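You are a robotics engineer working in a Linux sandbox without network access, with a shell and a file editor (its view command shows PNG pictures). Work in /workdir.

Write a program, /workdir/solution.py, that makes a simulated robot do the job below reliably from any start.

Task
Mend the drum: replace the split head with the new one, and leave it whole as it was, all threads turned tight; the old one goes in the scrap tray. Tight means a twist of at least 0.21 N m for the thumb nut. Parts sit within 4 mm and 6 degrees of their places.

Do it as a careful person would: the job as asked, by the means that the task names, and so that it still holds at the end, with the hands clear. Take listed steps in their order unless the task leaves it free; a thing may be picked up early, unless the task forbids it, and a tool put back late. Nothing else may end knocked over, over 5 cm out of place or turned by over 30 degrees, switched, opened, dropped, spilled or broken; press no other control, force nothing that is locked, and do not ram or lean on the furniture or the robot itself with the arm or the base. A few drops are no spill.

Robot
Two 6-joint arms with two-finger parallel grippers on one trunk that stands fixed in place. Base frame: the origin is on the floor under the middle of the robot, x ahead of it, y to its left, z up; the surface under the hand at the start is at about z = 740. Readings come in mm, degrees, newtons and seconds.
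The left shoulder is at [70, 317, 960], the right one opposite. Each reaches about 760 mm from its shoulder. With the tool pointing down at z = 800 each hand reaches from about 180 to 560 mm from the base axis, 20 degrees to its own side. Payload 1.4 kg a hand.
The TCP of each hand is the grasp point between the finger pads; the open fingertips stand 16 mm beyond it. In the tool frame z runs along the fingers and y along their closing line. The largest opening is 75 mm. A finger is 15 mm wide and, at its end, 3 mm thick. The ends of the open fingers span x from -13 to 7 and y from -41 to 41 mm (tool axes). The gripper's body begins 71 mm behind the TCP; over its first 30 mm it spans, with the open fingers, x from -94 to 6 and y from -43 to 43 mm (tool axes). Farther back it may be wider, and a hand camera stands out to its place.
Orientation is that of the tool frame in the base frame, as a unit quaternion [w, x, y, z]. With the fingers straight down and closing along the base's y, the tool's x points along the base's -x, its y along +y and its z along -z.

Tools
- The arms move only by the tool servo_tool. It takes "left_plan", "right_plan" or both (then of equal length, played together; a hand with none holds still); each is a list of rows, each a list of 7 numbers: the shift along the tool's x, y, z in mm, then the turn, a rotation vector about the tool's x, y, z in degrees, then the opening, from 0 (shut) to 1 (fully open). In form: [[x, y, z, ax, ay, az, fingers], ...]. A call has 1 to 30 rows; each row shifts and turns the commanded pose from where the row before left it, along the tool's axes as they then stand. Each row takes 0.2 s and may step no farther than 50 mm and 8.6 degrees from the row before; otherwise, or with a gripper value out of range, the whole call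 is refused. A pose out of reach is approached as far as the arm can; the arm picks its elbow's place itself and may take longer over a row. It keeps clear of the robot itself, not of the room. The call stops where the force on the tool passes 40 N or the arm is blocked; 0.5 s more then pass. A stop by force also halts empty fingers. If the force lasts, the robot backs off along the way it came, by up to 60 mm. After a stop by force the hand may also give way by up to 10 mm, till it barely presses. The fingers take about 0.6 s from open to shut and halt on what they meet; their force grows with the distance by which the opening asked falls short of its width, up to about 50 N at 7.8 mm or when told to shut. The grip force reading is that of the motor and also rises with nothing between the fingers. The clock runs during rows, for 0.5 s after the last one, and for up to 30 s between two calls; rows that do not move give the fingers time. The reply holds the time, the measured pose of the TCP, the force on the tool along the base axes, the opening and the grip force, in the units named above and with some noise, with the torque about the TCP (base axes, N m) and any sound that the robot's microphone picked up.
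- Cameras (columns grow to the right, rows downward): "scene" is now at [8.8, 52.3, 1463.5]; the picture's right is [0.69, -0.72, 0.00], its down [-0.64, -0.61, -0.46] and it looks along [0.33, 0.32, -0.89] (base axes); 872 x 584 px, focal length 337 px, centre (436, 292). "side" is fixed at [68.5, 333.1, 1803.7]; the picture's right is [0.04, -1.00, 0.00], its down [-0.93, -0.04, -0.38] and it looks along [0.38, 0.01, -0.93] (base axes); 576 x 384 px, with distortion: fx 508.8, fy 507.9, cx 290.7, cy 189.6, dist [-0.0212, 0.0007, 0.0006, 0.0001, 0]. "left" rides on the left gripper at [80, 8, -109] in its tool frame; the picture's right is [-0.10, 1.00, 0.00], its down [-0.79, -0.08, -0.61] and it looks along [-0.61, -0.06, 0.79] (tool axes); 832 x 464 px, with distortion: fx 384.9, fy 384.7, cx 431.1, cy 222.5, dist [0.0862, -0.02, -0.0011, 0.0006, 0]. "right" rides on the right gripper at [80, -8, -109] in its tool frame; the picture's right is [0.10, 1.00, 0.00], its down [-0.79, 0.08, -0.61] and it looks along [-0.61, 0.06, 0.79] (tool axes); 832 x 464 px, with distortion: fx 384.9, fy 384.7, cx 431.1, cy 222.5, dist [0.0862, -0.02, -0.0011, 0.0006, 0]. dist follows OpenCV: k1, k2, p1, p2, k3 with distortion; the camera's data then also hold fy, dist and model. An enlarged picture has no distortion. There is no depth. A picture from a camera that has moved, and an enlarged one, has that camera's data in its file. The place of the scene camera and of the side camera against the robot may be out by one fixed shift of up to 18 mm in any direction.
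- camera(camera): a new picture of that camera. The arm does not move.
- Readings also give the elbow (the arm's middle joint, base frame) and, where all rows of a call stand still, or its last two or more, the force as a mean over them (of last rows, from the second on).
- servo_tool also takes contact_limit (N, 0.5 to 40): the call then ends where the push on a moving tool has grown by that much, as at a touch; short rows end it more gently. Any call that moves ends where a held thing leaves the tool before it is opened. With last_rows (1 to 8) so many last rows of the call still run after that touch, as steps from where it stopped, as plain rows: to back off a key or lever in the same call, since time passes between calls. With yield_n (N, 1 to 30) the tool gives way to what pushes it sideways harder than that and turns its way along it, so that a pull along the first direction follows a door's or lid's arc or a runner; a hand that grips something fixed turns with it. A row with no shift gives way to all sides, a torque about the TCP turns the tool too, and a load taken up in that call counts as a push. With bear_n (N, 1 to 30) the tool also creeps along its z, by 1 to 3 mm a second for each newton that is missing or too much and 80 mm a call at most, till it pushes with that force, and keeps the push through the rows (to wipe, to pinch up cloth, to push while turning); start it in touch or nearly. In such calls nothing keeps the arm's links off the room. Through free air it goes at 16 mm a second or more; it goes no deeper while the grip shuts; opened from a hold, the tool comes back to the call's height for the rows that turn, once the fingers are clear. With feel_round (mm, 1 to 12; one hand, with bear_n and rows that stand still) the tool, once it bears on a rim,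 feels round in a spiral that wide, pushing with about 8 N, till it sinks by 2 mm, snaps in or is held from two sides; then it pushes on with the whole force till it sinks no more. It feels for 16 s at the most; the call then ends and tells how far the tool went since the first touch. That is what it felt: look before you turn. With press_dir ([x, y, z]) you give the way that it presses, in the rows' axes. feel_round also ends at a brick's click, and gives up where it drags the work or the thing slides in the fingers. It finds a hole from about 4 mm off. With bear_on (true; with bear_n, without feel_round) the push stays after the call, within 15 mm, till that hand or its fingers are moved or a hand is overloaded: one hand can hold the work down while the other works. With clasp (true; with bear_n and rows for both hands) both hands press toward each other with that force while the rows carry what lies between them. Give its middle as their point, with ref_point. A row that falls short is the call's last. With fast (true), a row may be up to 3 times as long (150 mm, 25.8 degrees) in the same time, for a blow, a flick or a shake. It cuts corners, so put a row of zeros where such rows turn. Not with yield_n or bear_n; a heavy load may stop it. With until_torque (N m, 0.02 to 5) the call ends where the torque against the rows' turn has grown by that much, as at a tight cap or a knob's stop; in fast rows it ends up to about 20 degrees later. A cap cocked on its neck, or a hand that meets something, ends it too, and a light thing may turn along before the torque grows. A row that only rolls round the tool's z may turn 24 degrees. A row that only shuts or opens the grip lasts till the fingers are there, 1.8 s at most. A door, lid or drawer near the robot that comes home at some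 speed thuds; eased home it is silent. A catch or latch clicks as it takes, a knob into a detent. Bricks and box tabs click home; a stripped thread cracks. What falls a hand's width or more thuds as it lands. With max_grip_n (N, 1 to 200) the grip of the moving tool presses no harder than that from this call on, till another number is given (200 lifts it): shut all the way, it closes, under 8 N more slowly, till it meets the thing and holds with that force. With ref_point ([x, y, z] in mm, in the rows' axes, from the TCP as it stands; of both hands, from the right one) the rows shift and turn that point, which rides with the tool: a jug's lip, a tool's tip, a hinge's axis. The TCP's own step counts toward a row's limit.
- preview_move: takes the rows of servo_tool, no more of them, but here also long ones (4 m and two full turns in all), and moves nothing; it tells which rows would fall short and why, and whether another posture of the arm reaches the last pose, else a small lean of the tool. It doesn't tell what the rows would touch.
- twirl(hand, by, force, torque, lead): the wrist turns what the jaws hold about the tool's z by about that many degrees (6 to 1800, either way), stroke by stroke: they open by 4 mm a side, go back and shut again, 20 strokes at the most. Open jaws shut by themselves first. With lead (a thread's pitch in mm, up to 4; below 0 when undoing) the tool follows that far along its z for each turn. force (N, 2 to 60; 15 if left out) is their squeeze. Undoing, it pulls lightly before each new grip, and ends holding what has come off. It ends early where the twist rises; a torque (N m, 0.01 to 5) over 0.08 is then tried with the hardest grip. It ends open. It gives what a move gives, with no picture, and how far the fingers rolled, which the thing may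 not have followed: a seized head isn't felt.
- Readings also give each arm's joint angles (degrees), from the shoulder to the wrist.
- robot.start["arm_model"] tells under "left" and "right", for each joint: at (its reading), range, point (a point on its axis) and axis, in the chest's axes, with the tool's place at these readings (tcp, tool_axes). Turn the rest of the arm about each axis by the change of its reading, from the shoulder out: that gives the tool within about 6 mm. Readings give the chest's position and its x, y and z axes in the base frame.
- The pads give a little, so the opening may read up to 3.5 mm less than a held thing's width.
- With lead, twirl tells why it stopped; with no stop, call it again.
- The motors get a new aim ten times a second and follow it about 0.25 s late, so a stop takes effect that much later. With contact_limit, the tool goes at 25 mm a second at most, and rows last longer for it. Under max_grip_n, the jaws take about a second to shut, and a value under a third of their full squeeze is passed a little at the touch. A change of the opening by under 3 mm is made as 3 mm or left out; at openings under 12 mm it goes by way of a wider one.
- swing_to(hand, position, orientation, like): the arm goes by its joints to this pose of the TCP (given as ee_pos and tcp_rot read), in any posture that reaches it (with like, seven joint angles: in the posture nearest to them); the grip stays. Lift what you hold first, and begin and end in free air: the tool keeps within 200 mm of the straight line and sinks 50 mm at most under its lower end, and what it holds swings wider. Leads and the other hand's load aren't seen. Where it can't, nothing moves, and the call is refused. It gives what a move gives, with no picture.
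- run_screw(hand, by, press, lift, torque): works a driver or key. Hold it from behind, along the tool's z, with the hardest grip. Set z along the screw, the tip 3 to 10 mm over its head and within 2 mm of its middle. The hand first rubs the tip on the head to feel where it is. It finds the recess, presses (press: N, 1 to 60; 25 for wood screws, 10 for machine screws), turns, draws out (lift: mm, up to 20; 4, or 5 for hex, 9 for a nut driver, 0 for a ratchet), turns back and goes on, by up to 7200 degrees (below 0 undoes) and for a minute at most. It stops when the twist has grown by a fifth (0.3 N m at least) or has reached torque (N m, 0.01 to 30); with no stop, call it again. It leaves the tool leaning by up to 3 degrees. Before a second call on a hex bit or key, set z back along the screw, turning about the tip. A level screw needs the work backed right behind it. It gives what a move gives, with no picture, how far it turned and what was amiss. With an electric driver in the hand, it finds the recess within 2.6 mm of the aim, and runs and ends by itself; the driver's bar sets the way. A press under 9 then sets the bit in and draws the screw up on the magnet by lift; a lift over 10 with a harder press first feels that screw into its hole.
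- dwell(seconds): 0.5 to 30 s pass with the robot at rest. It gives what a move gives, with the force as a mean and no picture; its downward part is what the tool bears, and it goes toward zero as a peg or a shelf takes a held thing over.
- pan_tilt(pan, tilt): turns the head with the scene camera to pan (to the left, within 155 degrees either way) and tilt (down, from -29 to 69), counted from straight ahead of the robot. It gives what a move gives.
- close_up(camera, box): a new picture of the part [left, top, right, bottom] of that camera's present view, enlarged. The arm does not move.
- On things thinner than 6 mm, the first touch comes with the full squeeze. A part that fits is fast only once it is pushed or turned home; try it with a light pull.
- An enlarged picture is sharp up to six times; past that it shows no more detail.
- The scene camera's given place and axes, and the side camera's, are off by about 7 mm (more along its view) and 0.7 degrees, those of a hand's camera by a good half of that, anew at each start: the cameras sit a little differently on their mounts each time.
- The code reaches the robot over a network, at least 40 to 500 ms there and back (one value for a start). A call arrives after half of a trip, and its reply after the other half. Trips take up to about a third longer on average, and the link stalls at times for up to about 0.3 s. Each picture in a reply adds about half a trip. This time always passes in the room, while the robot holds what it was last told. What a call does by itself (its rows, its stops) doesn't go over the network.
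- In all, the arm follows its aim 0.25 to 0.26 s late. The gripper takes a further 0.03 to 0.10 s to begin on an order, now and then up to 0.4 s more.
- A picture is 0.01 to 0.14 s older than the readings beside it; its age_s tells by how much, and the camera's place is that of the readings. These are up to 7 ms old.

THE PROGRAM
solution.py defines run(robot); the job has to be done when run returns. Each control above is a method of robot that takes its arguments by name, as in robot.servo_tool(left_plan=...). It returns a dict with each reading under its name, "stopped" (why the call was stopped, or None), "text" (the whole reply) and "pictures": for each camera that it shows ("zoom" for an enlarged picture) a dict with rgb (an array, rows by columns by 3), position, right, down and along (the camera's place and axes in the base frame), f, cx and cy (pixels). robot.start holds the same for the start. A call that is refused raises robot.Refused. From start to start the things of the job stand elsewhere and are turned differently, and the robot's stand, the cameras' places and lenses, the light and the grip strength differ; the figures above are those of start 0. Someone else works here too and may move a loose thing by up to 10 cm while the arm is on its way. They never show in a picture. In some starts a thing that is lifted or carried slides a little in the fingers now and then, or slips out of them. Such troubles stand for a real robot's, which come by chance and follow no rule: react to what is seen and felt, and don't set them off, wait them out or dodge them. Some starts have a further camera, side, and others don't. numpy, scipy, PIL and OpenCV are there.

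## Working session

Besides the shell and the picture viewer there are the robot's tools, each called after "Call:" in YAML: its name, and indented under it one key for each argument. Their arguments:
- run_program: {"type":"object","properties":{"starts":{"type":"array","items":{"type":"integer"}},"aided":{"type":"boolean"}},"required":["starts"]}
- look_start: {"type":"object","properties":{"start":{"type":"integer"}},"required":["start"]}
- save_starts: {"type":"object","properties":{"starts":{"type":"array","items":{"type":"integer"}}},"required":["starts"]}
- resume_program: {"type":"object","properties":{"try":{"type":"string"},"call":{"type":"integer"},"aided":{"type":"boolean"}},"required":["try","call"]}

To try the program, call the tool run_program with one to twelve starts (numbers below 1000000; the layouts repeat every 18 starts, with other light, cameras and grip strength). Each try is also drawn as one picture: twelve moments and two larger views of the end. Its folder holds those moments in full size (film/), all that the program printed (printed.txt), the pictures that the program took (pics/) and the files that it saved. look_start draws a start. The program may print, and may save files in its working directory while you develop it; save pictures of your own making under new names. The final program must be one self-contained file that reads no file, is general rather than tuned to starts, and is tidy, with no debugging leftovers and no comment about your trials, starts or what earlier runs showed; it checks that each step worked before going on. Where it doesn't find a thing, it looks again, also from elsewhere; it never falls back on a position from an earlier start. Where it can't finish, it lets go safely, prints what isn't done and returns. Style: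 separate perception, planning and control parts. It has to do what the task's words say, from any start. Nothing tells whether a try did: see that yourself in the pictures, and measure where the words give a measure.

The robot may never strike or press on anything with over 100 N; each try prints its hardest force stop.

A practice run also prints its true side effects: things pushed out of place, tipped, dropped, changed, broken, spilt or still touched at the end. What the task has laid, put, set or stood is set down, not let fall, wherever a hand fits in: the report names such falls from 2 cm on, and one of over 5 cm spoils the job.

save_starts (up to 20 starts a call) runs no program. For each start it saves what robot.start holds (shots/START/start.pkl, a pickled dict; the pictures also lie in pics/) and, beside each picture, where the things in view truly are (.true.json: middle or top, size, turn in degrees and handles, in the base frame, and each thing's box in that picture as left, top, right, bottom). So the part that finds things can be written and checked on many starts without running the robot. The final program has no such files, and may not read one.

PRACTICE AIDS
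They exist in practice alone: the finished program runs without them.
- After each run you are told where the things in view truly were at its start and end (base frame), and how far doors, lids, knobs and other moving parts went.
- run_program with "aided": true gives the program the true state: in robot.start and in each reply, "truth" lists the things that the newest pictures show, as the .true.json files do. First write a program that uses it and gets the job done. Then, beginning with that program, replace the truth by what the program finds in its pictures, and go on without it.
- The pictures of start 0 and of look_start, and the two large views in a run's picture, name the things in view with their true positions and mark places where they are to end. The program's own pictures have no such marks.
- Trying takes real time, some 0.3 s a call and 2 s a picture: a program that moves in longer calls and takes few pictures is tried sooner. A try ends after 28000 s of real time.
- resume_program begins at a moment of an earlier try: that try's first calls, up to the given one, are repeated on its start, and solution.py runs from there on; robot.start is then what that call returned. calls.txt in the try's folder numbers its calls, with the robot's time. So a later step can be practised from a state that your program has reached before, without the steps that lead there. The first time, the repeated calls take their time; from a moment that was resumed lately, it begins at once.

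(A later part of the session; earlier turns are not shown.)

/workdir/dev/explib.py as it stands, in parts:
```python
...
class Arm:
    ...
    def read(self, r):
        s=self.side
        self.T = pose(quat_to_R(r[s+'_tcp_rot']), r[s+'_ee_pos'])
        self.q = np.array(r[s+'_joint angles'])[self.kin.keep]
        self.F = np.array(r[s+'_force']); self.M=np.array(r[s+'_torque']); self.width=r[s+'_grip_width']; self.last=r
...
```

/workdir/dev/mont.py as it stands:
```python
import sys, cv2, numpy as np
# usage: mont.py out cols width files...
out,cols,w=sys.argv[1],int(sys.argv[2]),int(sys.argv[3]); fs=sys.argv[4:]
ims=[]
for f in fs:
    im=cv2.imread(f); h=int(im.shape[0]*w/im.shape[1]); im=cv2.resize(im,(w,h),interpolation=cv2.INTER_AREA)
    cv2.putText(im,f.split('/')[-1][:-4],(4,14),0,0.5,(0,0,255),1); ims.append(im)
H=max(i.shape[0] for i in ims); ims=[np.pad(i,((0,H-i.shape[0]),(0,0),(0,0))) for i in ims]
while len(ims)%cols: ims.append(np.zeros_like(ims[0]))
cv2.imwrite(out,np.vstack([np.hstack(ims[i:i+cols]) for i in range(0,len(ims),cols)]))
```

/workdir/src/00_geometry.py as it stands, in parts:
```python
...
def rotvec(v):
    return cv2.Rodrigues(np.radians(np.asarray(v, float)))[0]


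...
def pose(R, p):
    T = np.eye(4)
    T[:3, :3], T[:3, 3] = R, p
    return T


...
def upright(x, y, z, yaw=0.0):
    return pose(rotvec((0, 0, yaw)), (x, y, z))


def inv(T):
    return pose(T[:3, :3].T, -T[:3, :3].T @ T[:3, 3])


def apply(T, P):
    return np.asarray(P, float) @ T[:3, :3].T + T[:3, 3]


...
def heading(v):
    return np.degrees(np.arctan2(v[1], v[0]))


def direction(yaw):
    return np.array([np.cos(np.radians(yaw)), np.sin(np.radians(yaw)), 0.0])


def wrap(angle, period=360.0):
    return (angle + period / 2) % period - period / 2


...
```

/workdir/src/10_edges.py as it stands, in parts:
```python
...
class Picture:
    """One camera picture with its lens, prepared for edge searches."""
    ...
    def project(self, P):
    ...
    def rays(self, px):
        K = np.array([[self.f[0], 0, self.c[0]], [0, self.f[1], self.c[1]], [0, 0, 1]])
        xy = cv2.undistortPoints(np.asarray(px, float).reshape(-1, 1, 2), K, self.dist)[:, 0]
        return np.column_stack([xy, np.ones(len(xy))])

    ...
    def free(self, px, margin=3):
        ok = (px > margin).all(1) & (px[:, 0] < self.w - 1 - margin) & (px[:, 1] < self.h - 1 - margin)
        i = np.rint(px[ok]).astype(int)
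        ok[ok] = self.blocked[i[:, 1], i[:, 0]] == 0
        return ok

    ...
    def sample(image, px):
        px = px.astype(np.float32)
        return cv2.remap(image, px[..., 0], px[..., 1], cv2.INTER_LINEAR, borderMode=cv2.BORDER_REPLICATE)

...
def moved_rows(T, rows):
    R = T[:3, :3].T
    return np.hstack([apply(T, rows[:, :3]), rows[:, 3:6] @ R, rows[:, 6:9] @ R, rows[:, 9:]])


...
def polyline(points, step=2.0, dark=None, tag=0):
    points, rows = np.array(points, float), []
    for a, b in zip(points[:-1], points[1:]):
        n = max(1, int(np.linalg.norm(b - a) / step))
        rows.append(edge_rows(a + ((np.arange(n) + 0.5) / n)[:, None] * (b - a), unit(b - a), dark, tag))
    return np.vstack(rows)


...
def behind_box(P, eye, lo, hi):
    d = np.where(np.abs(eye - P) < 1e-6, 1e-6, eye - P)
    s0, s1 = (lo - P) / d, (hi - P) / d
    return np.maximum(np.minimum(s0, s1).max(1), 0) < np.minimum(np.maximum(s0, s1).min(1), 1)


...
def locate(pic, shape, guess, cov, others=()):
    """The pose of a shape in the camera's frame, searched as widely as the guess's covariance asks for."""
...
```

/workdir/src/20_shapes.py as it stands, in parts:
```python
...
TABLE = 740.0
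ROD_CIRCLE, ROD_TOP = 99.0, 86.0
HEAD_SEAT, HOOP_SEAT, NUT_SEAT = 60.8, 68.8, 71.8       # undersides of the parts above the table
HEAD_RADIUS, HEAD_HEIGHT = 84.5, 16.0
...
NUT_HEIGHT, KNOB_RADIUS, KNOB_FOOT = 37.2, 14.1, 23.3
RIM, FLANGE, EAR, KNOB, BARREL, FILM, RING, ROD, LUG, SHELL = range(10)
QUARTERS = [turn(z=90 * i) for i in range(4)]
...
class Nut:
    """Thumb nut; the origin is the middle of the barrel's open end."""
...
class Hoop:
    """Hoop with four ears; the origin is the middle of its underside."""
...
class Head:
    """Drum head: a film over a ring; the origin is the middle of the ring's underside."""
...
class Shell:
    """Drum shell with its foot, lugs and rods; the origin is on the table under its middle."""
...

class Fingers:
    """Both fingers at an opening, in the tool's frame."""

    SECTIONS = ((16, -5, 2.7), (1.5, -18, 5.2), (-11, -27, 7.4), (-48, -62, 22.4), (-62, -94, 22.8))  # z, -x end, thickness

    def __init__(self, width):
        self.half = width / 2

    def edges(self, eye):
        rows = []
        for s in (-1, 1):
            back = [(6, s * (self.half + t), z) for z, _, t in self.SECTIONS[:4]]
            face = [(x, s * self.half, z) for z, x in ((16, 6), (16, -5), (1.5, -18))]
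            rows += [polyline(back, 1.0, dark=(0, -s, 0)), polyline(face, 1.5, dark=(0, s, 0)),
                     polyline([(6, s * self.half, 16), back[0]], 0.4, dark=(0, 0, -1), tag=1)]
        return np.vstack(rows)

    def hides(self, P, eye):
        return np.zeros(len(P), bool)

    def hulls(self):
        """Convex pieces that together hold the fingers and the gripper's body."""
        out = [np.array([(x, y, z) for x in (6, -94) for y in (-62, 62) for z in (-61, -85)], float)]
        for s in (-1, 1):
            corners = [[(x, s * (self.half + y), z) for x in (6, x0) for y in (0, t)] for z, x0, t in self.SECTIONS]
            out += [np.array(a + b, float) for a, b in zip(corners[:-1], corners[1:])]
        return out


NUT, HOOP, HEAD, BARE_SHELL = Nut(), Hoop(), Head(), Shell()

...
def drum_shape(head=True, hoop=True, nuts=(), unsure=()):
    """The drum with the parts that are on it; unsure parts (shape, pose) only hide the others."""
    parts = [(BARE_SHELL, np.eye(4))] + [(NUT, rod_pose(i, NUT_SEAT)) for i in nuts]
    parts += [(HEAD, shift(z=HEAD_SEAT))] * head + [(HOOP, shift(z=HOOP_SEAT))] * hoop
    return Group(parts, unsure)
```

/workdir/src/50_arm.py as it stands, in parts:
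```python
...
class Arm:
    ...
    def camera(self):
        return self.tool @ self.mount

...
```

```bash
cd /workdir && cat > src/25_scene.py <<'EOF'


# ======================================================================================
# Perception: a first survey of the table from the head camera
# ======================================================================================

class TopView:
    """A picture redrawn as seen from straight above, true to scale at one height over the table."""

    CELL, CORNER, CELLS = 4.0, np.array([100.0, -750.0]), (240, 430)
    GRID = CORNER + CELL * np.indices(CELLS).transpose(1, 2, 0)

    def __init__(self, pic, camera, height):
        P = apply(inv(camera), np.dstack([self.GRID, np.full(self.CELLS, TABLE + height)]))
        px = pic.project(P)
        self.seen = pic.free(px.reshape(-1, 2)).reshape(self.CELLS) & (P[..., 2] > 25)
        rgb = np.log(pic.sample(pic.rgb, px).astype(np.float32) + 15)
        self.light = rgb.mean(-1)
        self.blue, self.green = rgb[..., 2] - rgb[..., 0], rgb[..., 1] - np.maximum(rgb[..., 0], rgb[..., 2])

    @classmethod
    def ring(cls, image, inner, outer):
        """Mean of an image over a ring round each cell."""
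        n = int(outer / cls.CELL)
        r = cls.CELL * np.hypot(*np.mgrid[-n:n + 1, -n:n + 1])
        kernel = ((r >= inner) & (r <= outer)).astype(np.float32)
        return cv2.filter2D(image.astype(np.float32), -1, kernel / kernel.sum(), borderType=cv2.BORDER_CONSTANT)

    @classmethod
    def beside(cls, image, offset):
        return np.roll(image, tuple(-np.rint(offset[:2] / cls.CELL).astype(int)), (0, 1))

    @classmethod
    def peaks(cls, score, least, count=3):
        top = np.argwhere((score >= cv2.dilate(score, np.ones((21, 21), np.uint8))) & (score > least))
        return [tuple(i) for i in top[np.argsort(-score[top[:, 0], top[:, 1]])[:count]]]

    @classmethod
    def distance(cls, point):
        return np.linalg.norm(cls.GRID - point[:2], axis=-1)

    @classmethod
    def lookup(cls, image, P):
        i = np.clip(np.rint((np.asarray(P)[..., :2] - cls.CORNER) / cls.CELL).astype(int), 0, np.array(cls.CELLS) - 1)
        return image[i[..., 0], i[..., 1]]


def best_level_fit(pic, camera, shape, guesses, sigma):
    """The best edge fit of a level shape near any of the guessed poses: (pose in the base frame, support)."""
    fits = [locate(pic, shape, inv(camera) @ T, np.diag(np.square(sigma))) for T in guesses]
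    if not fits:
        return None, 0.0
    best = max(fits, key=lambda fit: fit.merit)
    return camera @ best.T, best.support


def find_drum(pic, camera):
    """Four dark knobs round a bright film."""
    view = TopView(pic, camera, NUT_SEAT + 30)
    bright = np.percentile(view.light[view.seen], 90)
    dark = np.clip((bright - view.light - 0.5) / 0.8, 0, 1) * view.seen
    knob, film = TopView.ring(dark, 0, 10), TopView.ring((1 - dark) * view.seen, 45, 72)
    yaws = np.arange(0, 90, 3.0)
    scores = np.array([np.min([TopView.beside(knob, ROD_CIRCLE * direction(yaw + 90 * i)) for i in range(4)], 0)
                       for yaw in yaws])
    score = (scores.max(0) - TopView.ring(dark, 88, 110)) * film
    guesses = [upright(*TopView.GRID[i], TABLE, yaws[scores[(..., *i)].argmax()]) for i in TopView.peaks(score, 0.2)]
    T, support = best_level_fit(pic, camera, drum_shape(nuts=range(4)), guesses, (5, 5, 1, 0.3, 0.3, 3))
    note('drum', support, [score[i] for i in TopView.peaks(score, 0.2)])  #DBG
    return T if support > 0.25 else None


class Colours:
    """Sorts the cells of top views by their colour against that of the wood round the drum."""

    def __init__(self, pic, camera, drum):
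        view = TopView(pic, camera, 0)
        near = view.seen & (np.abs(TopView.distance(drum[:3, 3]) - 190) < 50)
        near &= (view.light > np.median(view.light[near]) - 0.1) & (view.green < 0.1)
        self.light, self.blue = np.median(view.light[near]), np.median(view.blue[near])

    def wood(self, view):
        return (view.seen & (np.abs(view.blue - self.blue) < 0.25) & (view.green < 0.03)
                & (np.abs(view.light - self.light + 0.1) < 0.4))

    def white(self, view):
        return view.seen & (view.blue > self.blue + 0.18) & (view.light > self.light - 0.25)

    @staticmethod
    def green(view):
        return view.seen & (view.green > 0.15)


def find_new_head(pic, camera, colours, drum):
    """A white disc with wood round it."""
    view = TopView(pic, camera, NEW_HEAD_LEVEL + HEAD_HEIGHT)
    white = colours.white(view)
    score = (TopView.ring(white, 0, 74) - TopView.ring(white, 92, 112)) * (TopView.distance(drum[:3, 3]) > 150)
    guesses = [upright(*TopView.GRID[i], TABLE + NEW_HEAD_LEVEL) for i in TopView.peaks(score, 0.6, 2)]
    T, support = best_level_fit(pic, camera, HEAD, guesses, (6, 6, 1, 0.3, 0.3, 0.1))
    note('head', support, [score[i] for i in TopView.peaks(score, 0.3)])  #DBG
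    return T if support > 0.2 else None


def find_tray(pic, camera, colours):
    """A green square on the wood; a part of it may be hidden."""
    view = TopView(pic, camera, TRAY_HEIGHT - 8)
    green, wood = colours.green(view).astype(np.float32), colours.wood(view).astype(np.float32)
    offsets = TopView.CELL * np.mgrid[-52:53, -52:53].transpose(1, 2, 0)
    yaws, scores = np.arange(0, 90, 3.0), []
    for yaw in yaws:
        edge = np.abs(offsets @ rotvec((0, 0, yaw))[:2, :2]).max(-1) - TRAY_HALF
        inside, round_it = (edge < 0).astype(np.float32), ((edge > 0) & (edge < 25)).astype(np.float32)
        scores.append((cv2.filter2D(green - wood, -1, inside) + cv2.filter2D(0.3 * wood - green, -1, round_it)) / inside.sum())
    scores = np.array(scores)
    guesses = [upright(*TopView.GRID[i], TABLE, yaws[scores[(..., *i)].argmax()])
               for i in TopView.peaks(scores.max(0), 0.25, 2)]
    T, support = best_level_fit(pic, camera, TRAY, guesses, (6, 6, 1, 0.3, 0.3, 3))
    note('tray', support, [scores.max(0)[i] for i in TopView.peaks(scores.max(0), 0.1)])  #DBG
    return T if support > 0.2 else None
EOF
python3 - <<'EOF'
import re
s=open('/workdir/src/20_shapes.py').read()
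s=s.replace("RIM, FLANGE, EAR,","NEW_HEAD_LEVEL = 31.0                                   # underside of the new head on its rest\nTRAY_HALF, TRAY_FLOOR, TRAY_HEIGHT = 115.0, 4.0, 30.0\nRIM, FLANGE, EAR,")
s=s.replace('''class Fingers:''','''class Tray:
    """Square tray; the origin is on the table under its middle."""

    def __init__(self):
        def square(half, z):
            return [moved_rows(T, polyline([(half, -half, z), (half, half, z)], 5)) for T in QUARTERS]
        self.rows = np.vstack(square(TRAY_HALF, TRAY_HEIGHT) + square(TRAY_HALF, 0) + square(TRAY_HALF - 5, TRAY_FLOOR))

    def edges(self, eye):
        return self.rows

    def hides(self, P, eye):
        lo, hi = (TRAY_HALF - 4.5, 0.5 - TRAY_HALF, 0.3), (TRAY_HALF - 0.5, TRAY_HALF - 0.5, TRAY_HEIGHT - 0.5)
        return np.any([behind_box(apply(T, P), apply(T, eye), lo, hi) for T in QUARTERS], 0)


class Fingers:''')
s=s.replace("NUT, HOOP, HEAD, BARE_SHELL = Nut(), Hoop(), Head(), Shell()","NUT, HOOP, HEAD, BARE_SHELL, TRAY = Nut(), Hoop(), Head(), Shell(), Tray()")
open('/workdir/src/20_shapes.py','w').write(s)
EOF
cat > dev/s2.py <<'EOF'
import pickle,sys,glob,time
N=[]
def note(*a): N.append(' '.join(str(np.round(x,2)) if not isinstance(x,str) else x for x in a))
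exec(''.join(open(f'src/{f}').read() for f in ('00_geometry.py','10_edges.py','20_shapes.py','25_scene.py')))
np.set_printoptions(precision=1, suppress=True, linewidth=220)
imgs=[]
for f in sorted(glob.glob('runs/013_start*/scene.pkl')):
    d=pickle.load(open(f,'rb'))
    for k,(data,t) in enumerate(d[:int(sys.argv[1])]):
        t=t['things'] if isinstance(t,dict) else t
        tr={x['name']:x for x in t if 'centre' in x}
        pic=Picture(data); t0=time.time(); N.clear()
        D=find_drum(pic,pic.pose)
        if D is None: print(f,k,'no drum',N); continue
        col=Colours(pic,pic.pose,D); H=find_new_head(pic,pic.pose,col,D); Tr=find_tray(pic,pic.pose,col)
        def e(T,n,off=0): return None if T is None or n not in tr else np.r_[T[:2,3]-tr[n]['centre'][:2],wrap(heading(T[:,0])-tr[n]['yaw']-off,90)]
        print(f[5:16],k,e(D,'drum hoop',45),e(H,'new head'),e(Tr,'scrap tray'),'%.1f'%(time.time()-t0),'|'.join(N))
        if k==0:
            v=TopView(pic,pic.pose,0); im=np.dstack([col.white(v),col.green(v),col.wood(v)]).astype(np.uint8)*255
            imgs.append(np.pad(im[::-1,::-1],((2,2),(2,2),(0,0)),constant_values=128))
imgs+= [imgs[0]*0]*(12-len(imgs))
cv2.imwrite('view/a.png',np.vstack([np.hstack(imgs[i:i+3]) for i in range(0,12,3)]))
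EOF
python3 dev/s2.py 3 | cut -c1-220
```

```text
013_start18 0 [ 7.4  0.2 -0.1] [  4.7  -2.8 -27. ] None 2.4 drum 0.63 [0.6 0.4 0.4]|head 0.59 [1. 1. 1.]|tray 0.51 [1.1]
013_start18 1 [ 9.   5.5 -0. ] [  6.4   2.5 -27. ] None 2.2 drum 0.62 [0.6 0.4 0.3]|head 0.54 [1. 1. 1.]|tray 0.52 [1.]
013_start18 2 [ 6.4 -3.2 -0. ] [  3.3  -7.  -27. ] None 2.5 drum 0.65 [0.6 0.4 0.4]|head 0.58 [1. 1. 1.]|tray 0.52 [1.]
013_start19 0 [11.  -7.4  0.2] [11.6 -4.1 41. ] [ 10.8 -12.1   0.3] 2.2 drum 0.54 [0.4 0.3 0.3]|head 0.46 [1. 1. 1.]|tray 0.39 [0.9]
013_start19 1 [10.  -3.4  0.4] [ 9.2 -1.9 41. ] [ 6.9 -5.9  0.3] 2.2 drum 0.55 [0.5 0.5 0.3]|head 0.52 [1. 1. 1.]|tray 0.53 [0.7]
013_start19 2 [  7.6 -11.1   0.4] [ 6.7 -8.7 41. ] [  8.4 -17.3   1. ] 2.5 drum 0.53 [0.5 0.3 0.2]|head 0.48 [1. 1. 1.]|tray 0.44 [0.9]
013_start20 0 [-0.5  2.8  0.4] [-3.6  2.  10. ] None 2.4 drum 0.6 [0.4 0.3 0.2]|head 0.55 [1. 1. 1.]|tray 0.59 [0.9]
013_start20 1 [1.1 4.7 0.3] [-1.1  4.8 10. ] None 2.3 drum 0.6 [0.4 0.4 0.2]|head 0.55 [1. 1. 1.]|tray 0.58 [0.9]
013_start20 2 [-2.9 -0.6  0.4] [-6.6 -3.2 10. ] None 2.3 drum 0.58 [0.5 0.4 0.2]|head 0.54 [1. 1. 1.]|tray 0.58 [0.9]
013_start21 0 [-10.6   2.7  -0.6] [-12.9  -0.7  27. ] [-15.1   3.3  -1. ] 2.3 drum 0.55 [0.4 0.3 0.2]|head 0.58 [1. 1. 1.]|tray 0.44 [0.9]
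013_start21 1 [-12.6   2.   -0.6] [-14.2  -1.4  27. ] [-17.4   3.5  -1.1] 2.2 drum 0.54 [0.3 0.2 0.2]|head 0.54 [1. 1. 1.]|tray 0.41 [0.9]
runs/013_start21/scene.pkl 2 no drum ['drum 0.12 [0.3 0.2]']
013_start22 0 [-2.8  7.1 -0.3] [ -6.9   5.  -26. ] [-7.6  9.8 -0.2] 2.2 drum 0.6 [0.4 0.3 0.3]|head 0.66 [1. 1. 1.]|tray 0.36 [0.9]
013_start22 1 [-2.8  7.6 -0.3] [ -7.8   5.7 -26. ] [-7.1  9.6  0.2] 2.2 drum 0.59 [0.5 0.5 0.3]|head 0.67 [1. 1. 1.]|tray 0.54 [0.7]
013_start22 2 [-0.7  8.1 -0.3] [ -3.4   6.3 -26. ] [-5.4 10.3 -0.4] 2.3 drum 0.6 [0.4 0.3 0.2]|head 0.65 [1. 1. 1.]|tray 0.41 [0.9]
013_start23 0 [ 1.2 17.2 -0.2] [ -3.1  16.6 -23. ] [ 3.5 22.8  0.5] 1.8 drum 0.53 [0.4 0.3 0.2]|head 0.55 [1. 1. 1.]|tray 0.43 [1.]
013_start23 1 [-3.6 21.1 -0. ] [ -8.8  20.9 -23. ] [-5.6 21.   0.3] 1.9 drum 0.53 [0.4 0.3 0.2]|head 0.52 [1. 1. 1.]|tray 0.35 [1.]
013_start23 2 [ 6.4 10.  -0.1] [  2.2   9.8 -23. ] [4.4 9.9 0.2] 2.4 drum 0.52 [0.4 0.3 0.3]|head 0.54 [1. 1. 1.]|tray 0.44 [0.9]
013_start24 0 [-9.6 12.2 -0.1] [-15.1   9.4  20. ] [-11.   11.2   0.3] 2.4 drum 0.57 [0.4 0.3 0.3]|head 0.59 [1. 1. 1.]|tray 0.41 [0.9]
013_start24 1 [-10.9  11.4  -0. ] [-16.3   8.6  20. ] [-10.2  14.1  -0.1] 2.2 drum 0.58 [0.4 0.4 0.3]|head 0.63 [1. 1. 1.]|tray 0.46 [0.9]
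013_start24 2 [-7.  11.  -0.1] None [-12.3  12.9   0.1] 2.2 drum 0.57 [0.4 0.3 0.2]|head 0.0 [0.6 0.6 0.4]|tray 0.41 [0.8]
013_start25 0 [6.9 6.7 0.3] [12.6 11.4  6. ] [5.7 2.3 0.2] 1.5 drum 0.53 [0.4 0.3 0.3]|head 0.49 [1. 1. 1.]|tray 0.56 [1.]
013_start25 1 [ 0.9 -0.   0.3] [6.  4.6 6. ] [ 1.7 -2.2  0.1] 2.1 drum 0.56 [0.4 0.3 0.3]|head 0.55 [1. 1. 1.]|tray 0.61 [1.]
013_start25 2 [ 5.8 12.4  0.2] [13.1 15.2  6. ] [6.7 9.8 0. ] 1.8 drum 0.55 [0.5 0.3 0.2]|head 0.55 [0.9 0.6 0.5]|tray 0.53 [1.]
013_start30 0 [-4.9  9.7  0.3] [-11.5   9.7 -29. ] [-5.9  7.  -0.2] 2.3 drum 0.58 [0.5 0.3 0.3]|head 0.59 [1. 1. 1.]|tray 0.36 [0.9]
013_start30 1 [-5.2  7.8  0.2] [-11.2   8.2 -29. ] [-4.4  4.5  0.8] 2.2 drum 0.57 [0.5 0.3 0.3]|head 0.59 [1. 1. 1.]|tray 0.47 [0.9]
013_start30 2 [-3.2 10.5  0.1] [ -8.2  10.4 -29. ] [-5.5  8.  -0.3] 2.3 drum 0.59 [0.5 0.4 0.3]|head 0.59 [1. 1. 1.]|tray 0.39 [0.9]
013_start35 0 [-7.   6.3  0.2] [-13.4   4.8  13. ] [-8.1  6.2  0.4] 2.0 drum 0.58 [0.5 0.4 0.3]|head 0.62 [1. 1. 1.]|tray 0.43 [0.8]
013_start35 1 [-4.1  6.5  0.2] [-9.6  5.2 13. ] [-6.2  5.   0.3] 2.1 drum 0.58 [0.5 0.3 0.3]|head 0.66 [1. 1. 1.]|tray 0.56 [0.8]
013_start35 2 [-8.1  4.4  0.1] [-14.    2.5  13. ] [-9.6  5.4  0.3] 2.4 drum 0.54 [0.4 0.3 0.2]|head 0.58 [1. 1. 1.]|tray 0.41 [0.7]
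```

View /workdir/view/a.png

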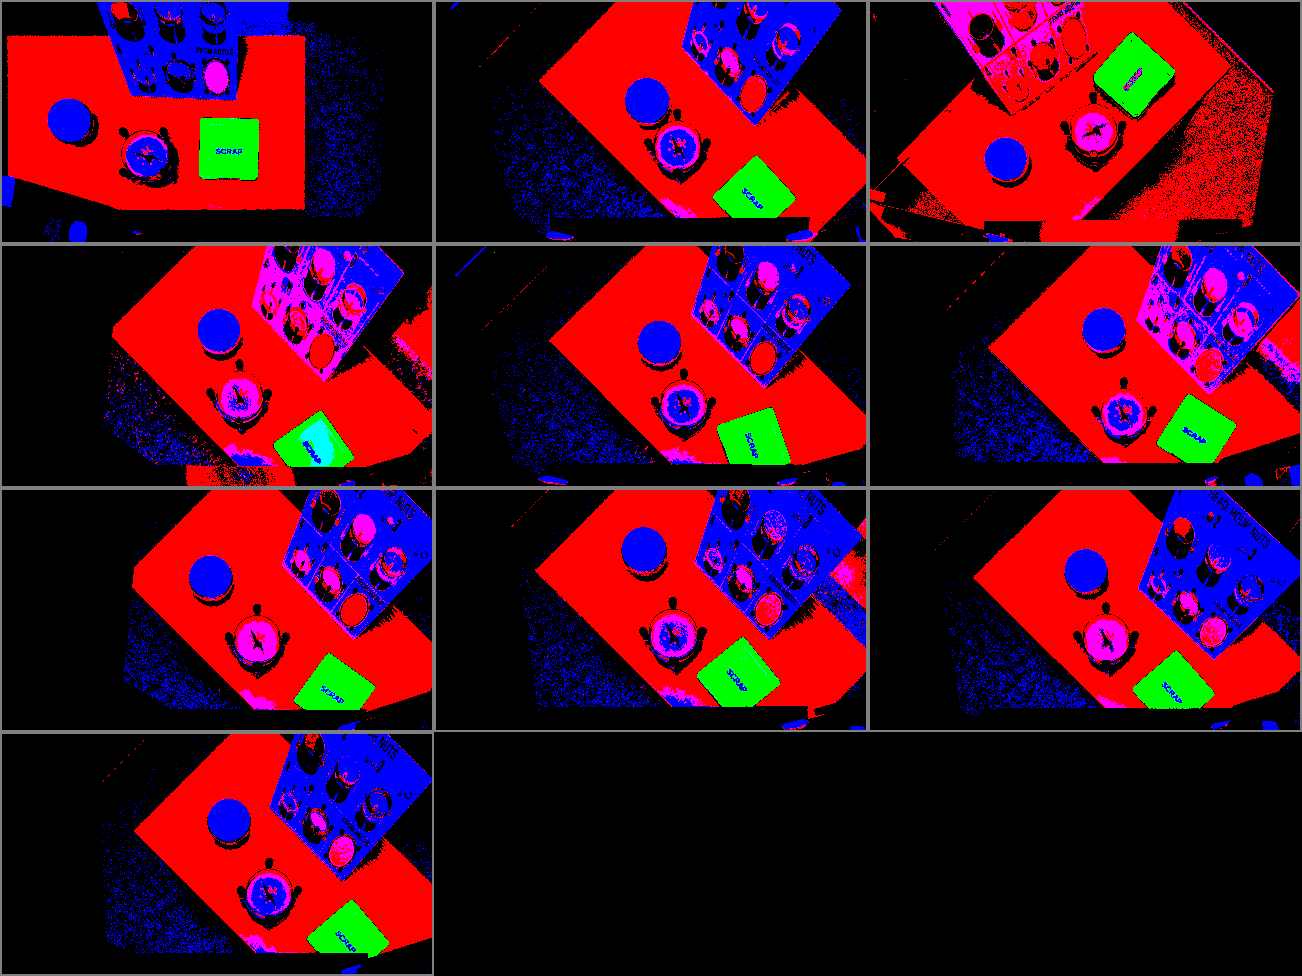

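```bash
cd /workdir && python3 - <<'EOF'
s=open('src/25_scene.py').read()
s=s.replace('''        return (view.seen & (np.abs(view.blue - self.blue) < 0.25) & (view.green < 0.03)
                & (np.abs(view.light - self.light + 0.1) < 0.4))
''','''        blue = cv2.medianBlur(view.blue, 3) - self.blue
        grain = cv2.medianBlur(np.abs(view.light - cv2.medianBlur(view.light, 5)), 5)
        return (view.seen & (blue > -0.3) & (blue < 0.22 * -self.blue + 0.01).clip(0) & (view.green < 0.03) & (grain < 0.03)
                & (np.abs(view.light - self.light + 0.1) < 0.4))
''')
s=s.replace("(blue < 0.22 * -self.blue + 0.01).clip(0)","(blue < 0.13)")
s=s.replace("(view.blue > self.blue + 0.18)","(view.blue > self.blue + 0.13)")
s=s.replace('''        top = np.argwhere((score >= cv2.dilate(score, np.ones((21, 21), np.uint8))) & (score > least))''','''        score = cv2.GaussianBlur(score.astype(np.float32), (0, 0), 0.7)
        top = np.argwhere((score >= cv2.dilate(score, np.ones((21, 21), np.uint8))) & (score > least))''')
s+='''

def largest_patch(mask, least):
    """The largest connected part of a mask, without its parts that are narrower than least mm."""
    size = int(least / TopView.CELL) | 1
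    mask = cv2.morphologyEx(mask.astype(np.uint8), cv2.MORPH_OPEN, cv2.getStructuringElement(cv2.MORPH_ELLIPSE, (size, size)))
    count, labels, stats, _ = cv2.connectedComponentsWithStats(mask)
    return labels == 1 + np.argmax(stats[1:, cv2.CC_STAT_AREA]) if count > 1 else mask > 0


def convex_patch(mask):
    filled = np.zeros(mask.shape, np.uint8)
    if mask.any():
        cv2.fillConvexPoly(filled, cv2.convexHull(cv2.findNonZero(mask.astype(np.uint8))), 1)
    return filled > 0


def distance_from(mask):
    return TopView.CELL * cv2.distanceTransform((~mask).astype(np.uint8), cv2.DIST_L2, 5)


def map_table(pic, camera, colours, round_things):
    """Masks of the bare wood and of the leaflet, which is the large pale patch among the wood."""
    view = TopView(pic, camera, 0)
    wood = largest_patch(colours.wood(view), 20)
    pale = convex_patch(wood) & ~wood & ~colours.green(view)
    for T, height in round_things:
        P = T[:3, 3]
        for z in np.linspace(0, height, 4):
            scale = (camera[2, 3] - TABLE) / (camera[2, 3] - TABLE - z)
            pale &= TopView.distance(camera[:3, 3] + scale * (P - camera[:3, 3])) > 100 * scale
    pale &= distance_from(colours.white(view)) < 50
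    return wood, convex_patch(largest_patch(pale, 60))
'''
open('src/25_scene.py','w').write(s)
s=open('dev/s2.py').read()
s=s.replace("im=np.dstack([col.white(v),col.green(v),col.wood(v)])","w,l=map_table(pic,pic.pose,col,[(D,95),(H,47)]); im=np.dstack([l,col.green(v),w])")
open('dev/s2.py','w').write(s)
EOF
python3 dev/s2.py 1 | cut -c1-220
```

```text
013_start18 0 [ 7.3  0.2 -0.1] [  4.8  -2.7 -27. ] None 2.6 drum 0.63 [0.6 0.4 0.3]|head 0.59 [1.  0.6 0.5]|tray 0.51 [1.]
013_start19 0 [11.1 -7.4  0.2] [11.  -4.6 41. ] [ 10.8 -12.1   0.3] 2.2 drum 0.54 [0.4 0.3 0.3]|head 0.45 [1.  0.6 0.5]|tray 0.39 [0.9]
013_start20 0 [-0.5  2.8  0.4] [-3.5  2.1 10. ] None 2.3 drum 0.6 [0.4 0.3 0.2]|head 0.55 [1.  0.6 0.5]|tray 0.59 [1.]
013_start21 0 [-10.6   2.7  -0.6] [-12.8  -0.6  27. ] [-15.1   3.3  -1. ] 1.8 drum 0.55 [0.4 0.3]|head 0.58 [1.  0.8 0.5]|tray 0.44 [0.8]
013_start22 0 [-2.9  7.1 -0.3] [ -6.9   5.  -26. ] [-7.6  9.8 -0.2] 2.2 drum 0.6 [0.4 0.3 0.3]|head 0.66 [1.  0.6 0.4]|tray 0.36 [0.9]
013_start23 0 [ 1.2 17.2 -0.2] [ -3.   16.6 -23. ] [ 3.5 22.8  0.5] 1.6 drum 0.53 [0.4 0.3]|head 0.55 [1.  0.5 0.5]|tray 0.43 [1.]
013_start24 0 [-9.6 12.2 -0.1] [-14.9   9.4  20. ] [-11.   11.2   0.3] 2.4 drum 0.57 [0.4 0.3 0.3]|head 0.59 [1.  0.6 0.5]|tray 0.41 [0.9]
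013_start25 0 [7.  6.8 0.2] [13.2 12.7  6. ] [5.7 2.3 0.2] 1.9 drum 0.53 [0.4 0.3 0.3]|head 0.49 [1.  0.5 0.5]|tray 0.56 [0.9]
013_start30 0 [-4.8  9.7  0.3] [-11.4   9.7 -29. ] [-5.9  7.  -0.2] 2.2 drum 0.58 [0.5 0.3 0.3]|head 0.59 [1.  0.6 0.5]|tray 0.36 [0.9]
013_start35 0 [-7.3  6.2  0.2] [-13.2   4.9  13. ] [-8.1  6.2  0.4] 2.0 drum 0.57 [0.5 0.4 0.3]|head 0.62 [1.  0.6 0.5]|tray 0.43 [0.8]
```

View /workdir/view/a.png

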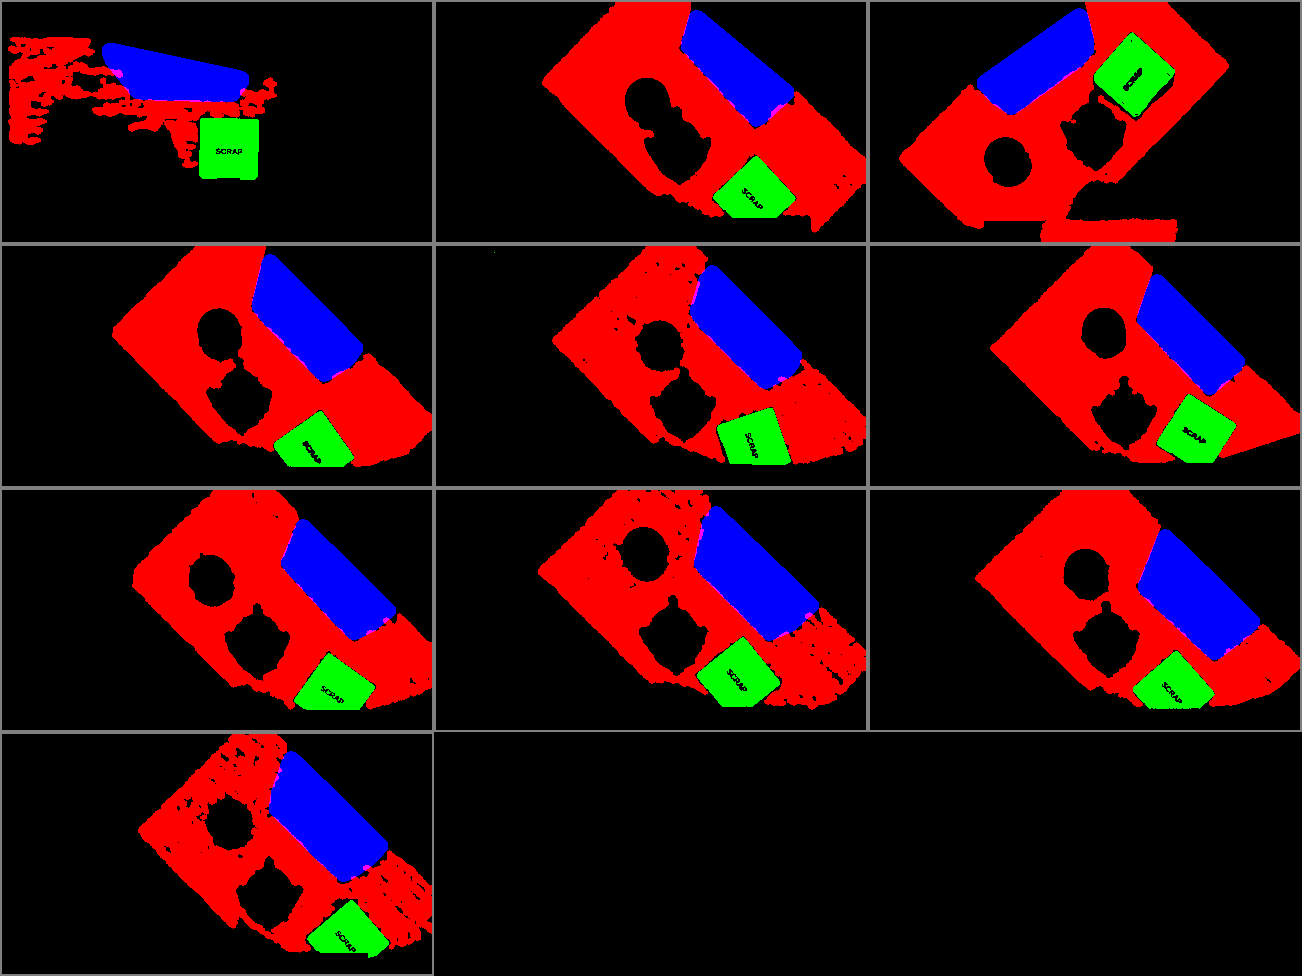

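```bash
cd /workdir && python3 dev/mont.py view/a.png 2 900 start0/pics/000_side.png runs/013_start19/pics/008_scene.png >/dev/null; ls shots/1; python3 - <<'EOF'
import pickle
d=pickle.load(open('/workdir/shots/1/start.pkl','rb'))
print(d['pictures'].keys()); print({k:v for k,v in d['arm_model']['left'].items()})
EOF
```

```text
pics
start.pkl
dict_keys(['scene', 'right', 'left', 'side'])
{'at': [-30.18, 5.76, 0.01, 87.89, 85.91, 90.66, -30.04], 'range': [[-148.0, 173.0], [-88.0, 118.0], [0.0, 0.0], [2.0, 175.0], [-88.0, 88.0], [2.0, 178.0], [-118.0, 118.0]], 'point': [[60.0, 300.0, -40.9], [77.3, 310.0, 0.0], [77.3, 310.0, 0.0], [100.2, 323.4, 262.7], [314.9, 448.2, 306.9], [349.5, 468.3, 233.2], [315.4, 449.0, 197.6]], 'axis': [[0.0, 0.0, -1.0], [-0.5027, 0.8645, 0.0], [0.0, 0.0, 0.0], [-0.5027, 0.8645, 0.0], [-0.5027, 0.8645, 0.0], [0.8644, 0.5027, 0.0076], [-0.0008, -0.0137, 0.9999]], 'slides': [False, False, False, False, False, False, False], 'tcp': [271.5, 450.7, 66.6], 'tool_axes': [[-1.0, -0.0025, -0.0008], [-0.0025, 0.9999, 0.0137], [0.0008, 0.0137, -0.9999]]}
```

View /workdir/view/a.png

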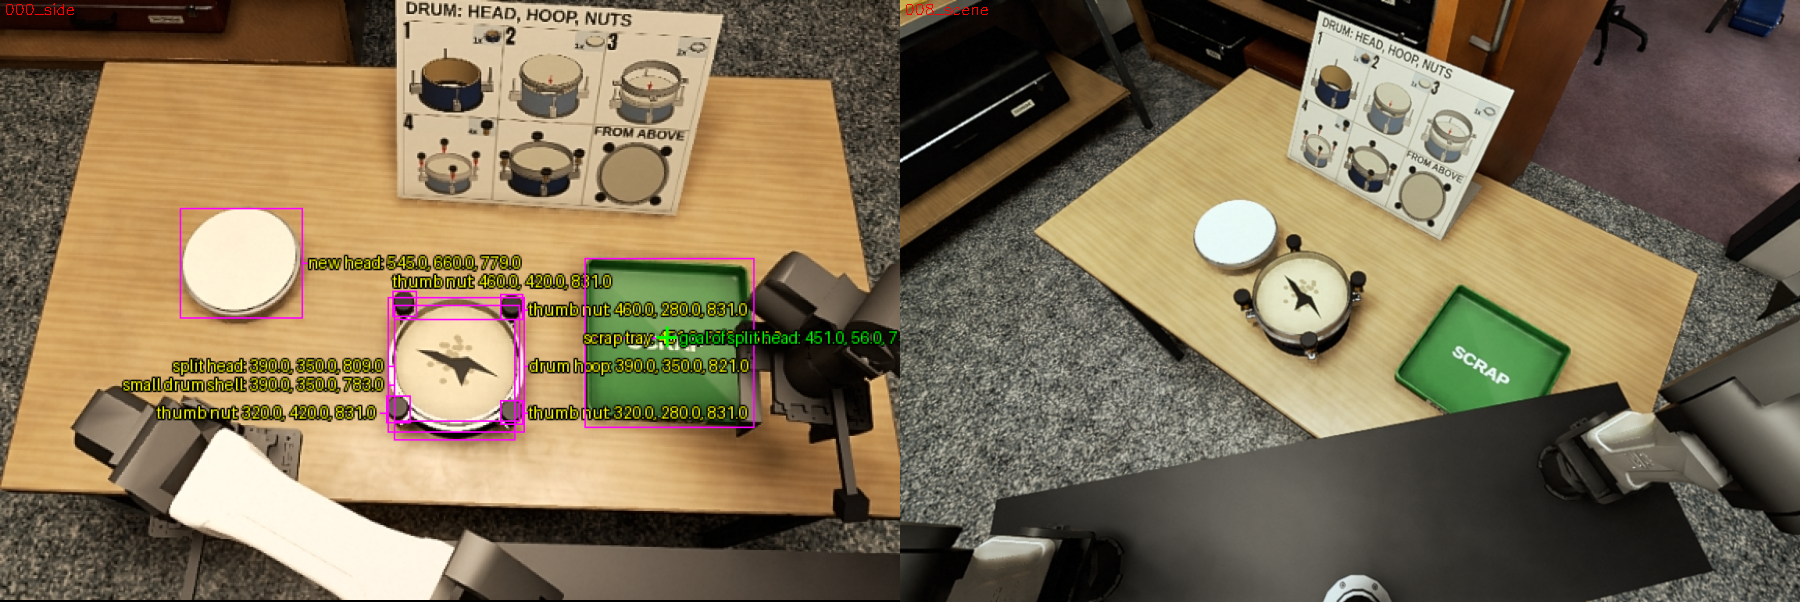

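```bash
cd /workdir && cat > dev/s3.py <<'EOF'
import pickle
exec(''.join(open(f'src/{f}').read() for f in ('00_geometry.py','10_edges.py')))
np.set_printoptions(precision=1, suppress=True)
pic=Picture(pickle.load(open('runs/013_start19/scene.pkl','rb'))[0][0])
r=pic.rays([(696,370),(787,552),(94,482),(667,457)])@pic.pose[:3,:3].T
for z in (880,893,905): print(z,(pic.pose[:3,3]+r*((z-pic.pose[2,3])/r[:,2:]))[:,:2].ravel())
EOF
python3 dev/s3.py; ls runs/ | tr '\n' ' '
```

```text
880 [ 165.3 -429.4  -65.2 -425.6  165.2  410.6   60.5 -332.5]
893 [ 162.4 -420.2  -63.1 -416.5  162.2  401.2   59.9 -325.5]
905 [ 159.7 -411.7  -61.1 -408.1  159.5  392.5   59.4 -319. ]
002_start0 003_start0 004_start0 005_start0 006_start0 007_start1 008_start1 009_start1 010_start1 011_start1 012_start1 012_start3 012_start5 012_start7 013_start18 013_start19 013_start20 013_start21 013_start22 013_start23 013_start24 013_start25 013_start30 013_start35 
```

```bash
cd /workdir && cat dev/e7.py dev/e8.py; tail -32 runs/011_start1/notes.txt | cut -c1-250
```

```text
def main(robot):
    est,L,R,x=restore(robot,'/workdir/runs/010_start1/ck_off.pkl'); i=x['i']; az=x['az']
    G=shift(-1,0,10)
    N0=G@turn(y=180)@shift(z=-32.7)
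    L.grip(24)
    N=held_nut(L,N0)
    shape=drum_shape(nuts=[j for j in range(4) if j!=i])
    est.doubt('drum',8,2); look(L,'drum',shape,others=[(NUT,inv(L.mount)@N)]); note(est.x[est.slots['drum']])
    spot=np.array([330,170,TABLE]); a2=heading(spot-L.kin.base)
    def H(p,a,N):
        T=shift(*p)@tool_turn(a); return shift(*(p-apply(T,N[:3,3])))@T
    L.swing(L.joints(H(spot+[0,0,130],a2,N)))
    L.glide(H(spot+[0,0,6],a2,N),free=True); show(L,'over table',H(spot+[0,0,6],a2,N))
    for dz in (3,1,-1,-3):
        L.glide(H(spot+[0,0,dz],a2,N),step=2); show(L,'down %d'%dz,H(spot+[0,0,dz],a2,N))
    held_nut(L,N)
    L.grip(34); L.grip(55); L.glide(shift(z=50)@L.tool,step=15); robot.camera(camera='left'); note(nut_truth(robot,spot))
    est.put('nut',upright(*spot),(4,4,0.01)); look(L,'nut',NUT,box=[330,40,530,240]); p=est.place('nut')[:3,3]; note('nut at',p)
    T=shift(*p)@shift(z=31)@tool_turn(a2)@inv(G); L.glide(T,step=12,free=True); show(L,'at nut',T); L.grip(25); show(L,'grip',T)
    N=inv(L.tool)@shift(*p)@turn(z=a2); N[1,3]=0; note('expected',N[:3,3])
    L.glide(shift(z=125)@T); N=held_nut(L,N,(2,.5,1,.3,1,.1))
    def Q(dz,off=(0,0)): return H((est.place('drum')@rod_pose(i,ROD_TOP+dz))[:3,3]+[*off,0],az,N)
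    L.swing(L.joints(Q(30))); look(L,'drum',shape,others=[(NUT,inv(L.mount)@N)])
    for off in ((0,0),(1.5,0),(0,1.5),(-1.5,0),(0,-1.5),(3,0),(0,3),(-3,0),(0,-3),(0,0)):
        L.glide(Q(4,off),step=8,free=True); L.settle(Q(4,off),0.5,3,N[:3,3]); rod=(est.place('drum')@rod_pose(i,ROD_TOP))[:3,3]
        a=apply(L.tool,N[:3,3])-rod
        L.glide(Q(-1,off),step=2); b=apply(L.tool,N[:3,3])-rod
        L.glide(Q(-6,off),step=2); c=apply(L.tool,N[:3,3])-rod
        note('INSERT',off,a,b,c,L.force)
    L.glide(Q(-11),step=2); note('deep',apply(L.tool,N[:3,3])-rod,L.force)
    L.grip(40); robot.camera(camera='left'); note(nut_truth(robot,rod))
    checkpoint('on',est,[L,R],i=i,az=az)
def main(robot):
    est=Estimator(); L=Arm(robot,'left',est); R=Arm(robot,'right',est)
    park(R)
    q0=L.kin.inverse(shift(330,60,900)@tool_turn(-40))
    L.swing(q0,rest=2)
    def st(tag): 
        ja=np.array(L.reply['left_joint angles'])[[0,1,3,4,5,6]]
        note(tag,'cmd',L.command-q0,'q',L.q-q0,'lead',L.command-L.q,'p',L.kin.forward(L.q)[:3,3]-L.kin.forward(q0)[:3,3])
    st('arrive')
    for k in range(4): L._send([L.command]*2,[75]*2); st('zero')
    for k in range(6): L._send([L.command+np.array([0,0,0,0,0,.01*(-1)**k])]*2,[75]*2); st('tiny')
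    for j in (2,0,4):
        for k in range(22):
            d=np.zeros(6); d[j]=(0.2 if j==2 else 0.1 if j==0 else .15)*(1 if k<8 else -1)
            L._send([L.command+d]*2,[75]*2); st('ramp%d'%j)
     settle [-0.76  1.01 -1.89] [ 0.18  0.41 -0.08 -0.    0.    0.  ] [ 0.31  0.94 -0.14 -0.5  -0.42  0.04]
     settle [-0.79  0.56 -0.29] [ 0.    0.22  0.13 -0.    0.    0.  ] [ 0.25  1.03  0.46 -0.3  -0.38 -0.03]
     settle [ 0.68  0.68 -0.06] [-0.03 -0.05  0.18 -0.    0.    0.  ] [ 0.04 -0.65  0.69 -0.46 -0.29 -0.01]
INSERT (-1.5, 0) [-2.18 -0.68  4.06] [-1.26 -0.94 -0.2 ] [-0.91 -0.62 -6.68] [ 1.  -0.1  1.5]
     settle [-0.51  0.21 -1.72] [-0.   -0.26 -0.09  0.    0.    0.  ] [ 0.23 -0.57 -0.79  0.31 -0.4  -0.02]
     settle [ 0.7   1.02 -1.61] [-0.04  0.27 -0.    0.    0.    0.  ] [ 0.12  0.99 -0.88  0.37 -0.4  -0.06]
     settle [-0.2   0.62 -1.42] [ 0.17  0.27 -0.05  0.    0.    0.  ] [ 0.28  1.18 -0.84  0.36 -0.4  -0.05]
INSERT (0, -1.5) [ 0.2  -2.12  5.42] [-0.52 -1.53 -2.61] [-0.52 -0.94 -6.39] [ 0.4 -0.8  1.3]
     settle [-1.88  1.1  -3.57] [-0.   -0.04 -0.38  0.   -0.   -0.  ] [ 0.3  -0.45 -0.57  0.02  0.28  0.34]
     settle [-0.86  1.21 -2.26] [-0.1   0.44  0.19 -0.   -0.   -0.  ] [0.08 0.96 0.58 0.06 0.11 0.11]
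     settle [ 1.98 -2.61  1.98] [ 0.    0.26  0.16 -0.   -0.   -0.  ] [-0.03  1.   -0.06  0.13  0.26 -0.02]
INSERT (3, 0) [1.02 2.61 2.02] [ 2.8  -0.78 -2.47] [ 3.02 -0.84 -7.96] [-0.4 -0.9  1.3]
     settle [ 1.66 -0.9   0.61] [-0.16 -0.13 -0.   -0.   -0.   -0.  ] [ 0.04 -1.2   0.86 -0.31  0.26 -0.15]
     settle [-1.96  0.86 -0.44] [ 0.1   0.08 -0.33 -0.   -0.    0.  ] [ 0.13  0.67 -0.3  -0.1   0.24 -0.25]
     settle [-0.27  1.53 -1.02] [-0.13 -0.14  0.38 -0.   -0.    0.  ] [ 0.03 -0.67  0.87 -0.29  0.29 -0.14]
INSERT (0, 3) [0.27 1.47 5.02] [ 0.58  2.08 -0.86] [-0.34  2.35 -6.27] [-0.3  0.7  2. ]
     settle [-0.99  1.94 -3.91] [-0.13 -0.27  0.23 -0.   -0.   -0.  ] [-0.1  -0.7   0.62  0.02  0.27 -0.17]
     settle [ 0.04 -0.5  -1.99] [ 0.07  0.51  0.18 -0.   -0.    0.  ] [ 0.21  1.06  0.45 -0.03  0.25 -0.18]
     settle [ 1.78 -1.2   3.36] [-0.05  0.43 -0.23 -0.   -0.    0.  ] [-0.06  0.49 -0.32 -0.22  0.41 -0.15]
INSERT (-3, 0) [-4.78  1.2   0.64] [-2.63 -0.08 -1.7 ] [-1.96 -0.02 -6.6 ] [-0.4  0.6  1.6]
     settle [-1.19  0.16  0.21] [ 0.16 -0.21  0.1  -0.   -0.    0.  ] [ 0.16 -0.68  0.64 -0.02  0.29 -0.04]
     settle [ 1.95 -1.25  1.34] [-0.12 -0.14  0.21 -0.   -0.    0.  ] [ 0.06 -0.76  0.38 -0.13  0.27 -0.07]
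     settle [-0.65 -1.26  0.11] [ 0.1  -0.   -0.37 -0.   -0.    0.  ] [ 0.07 -0.66 -0.45 -0.06  0.23 -0.08]
INSERT (0, -3) [ 0.65 -1.74  3.89] [-0.87 -4.58 -3.03] [-0.86 -4.19 -7.82] [ 0.3 -0.1  0.8]
     settle [-0.2   0.77 -1.93] [-0.04 -0.17 -0.09  0.   -0.   -0.56] [ 0.04 -0.5  -0.84  0.35  0.31 -0.25]
     settle [-0.72  0.53 -2.93] [ 0.05  0.29  0.    0.   -0.   -0.  ] [ 0.2   0.84 -0.42 -0.05  0.36 -0.35]
     settle [-0.59 -1.11 -0.11] [-0.    0.46 -0.   -0.   -0.   -0.  ] [ 0.08  0.86 -0.42 -0.12  0.33 -0.38]
INSERT (0, 0) [0.59 1.11 4.11] [-0.91 -0.81 -1.61] [-1.4  -0.33 -9.51] [ 1.2 -0.8  1.3]
deep [ -0.21  -1.15 -12.47] [ 0.4 -0.6  2.1]
(([244.0, 61.0, 12.0], 147.0, 73), ([411.0, 6.0, 783.0], -136.0))
CHECKPOINT on 158
real 83.92635369300842
```

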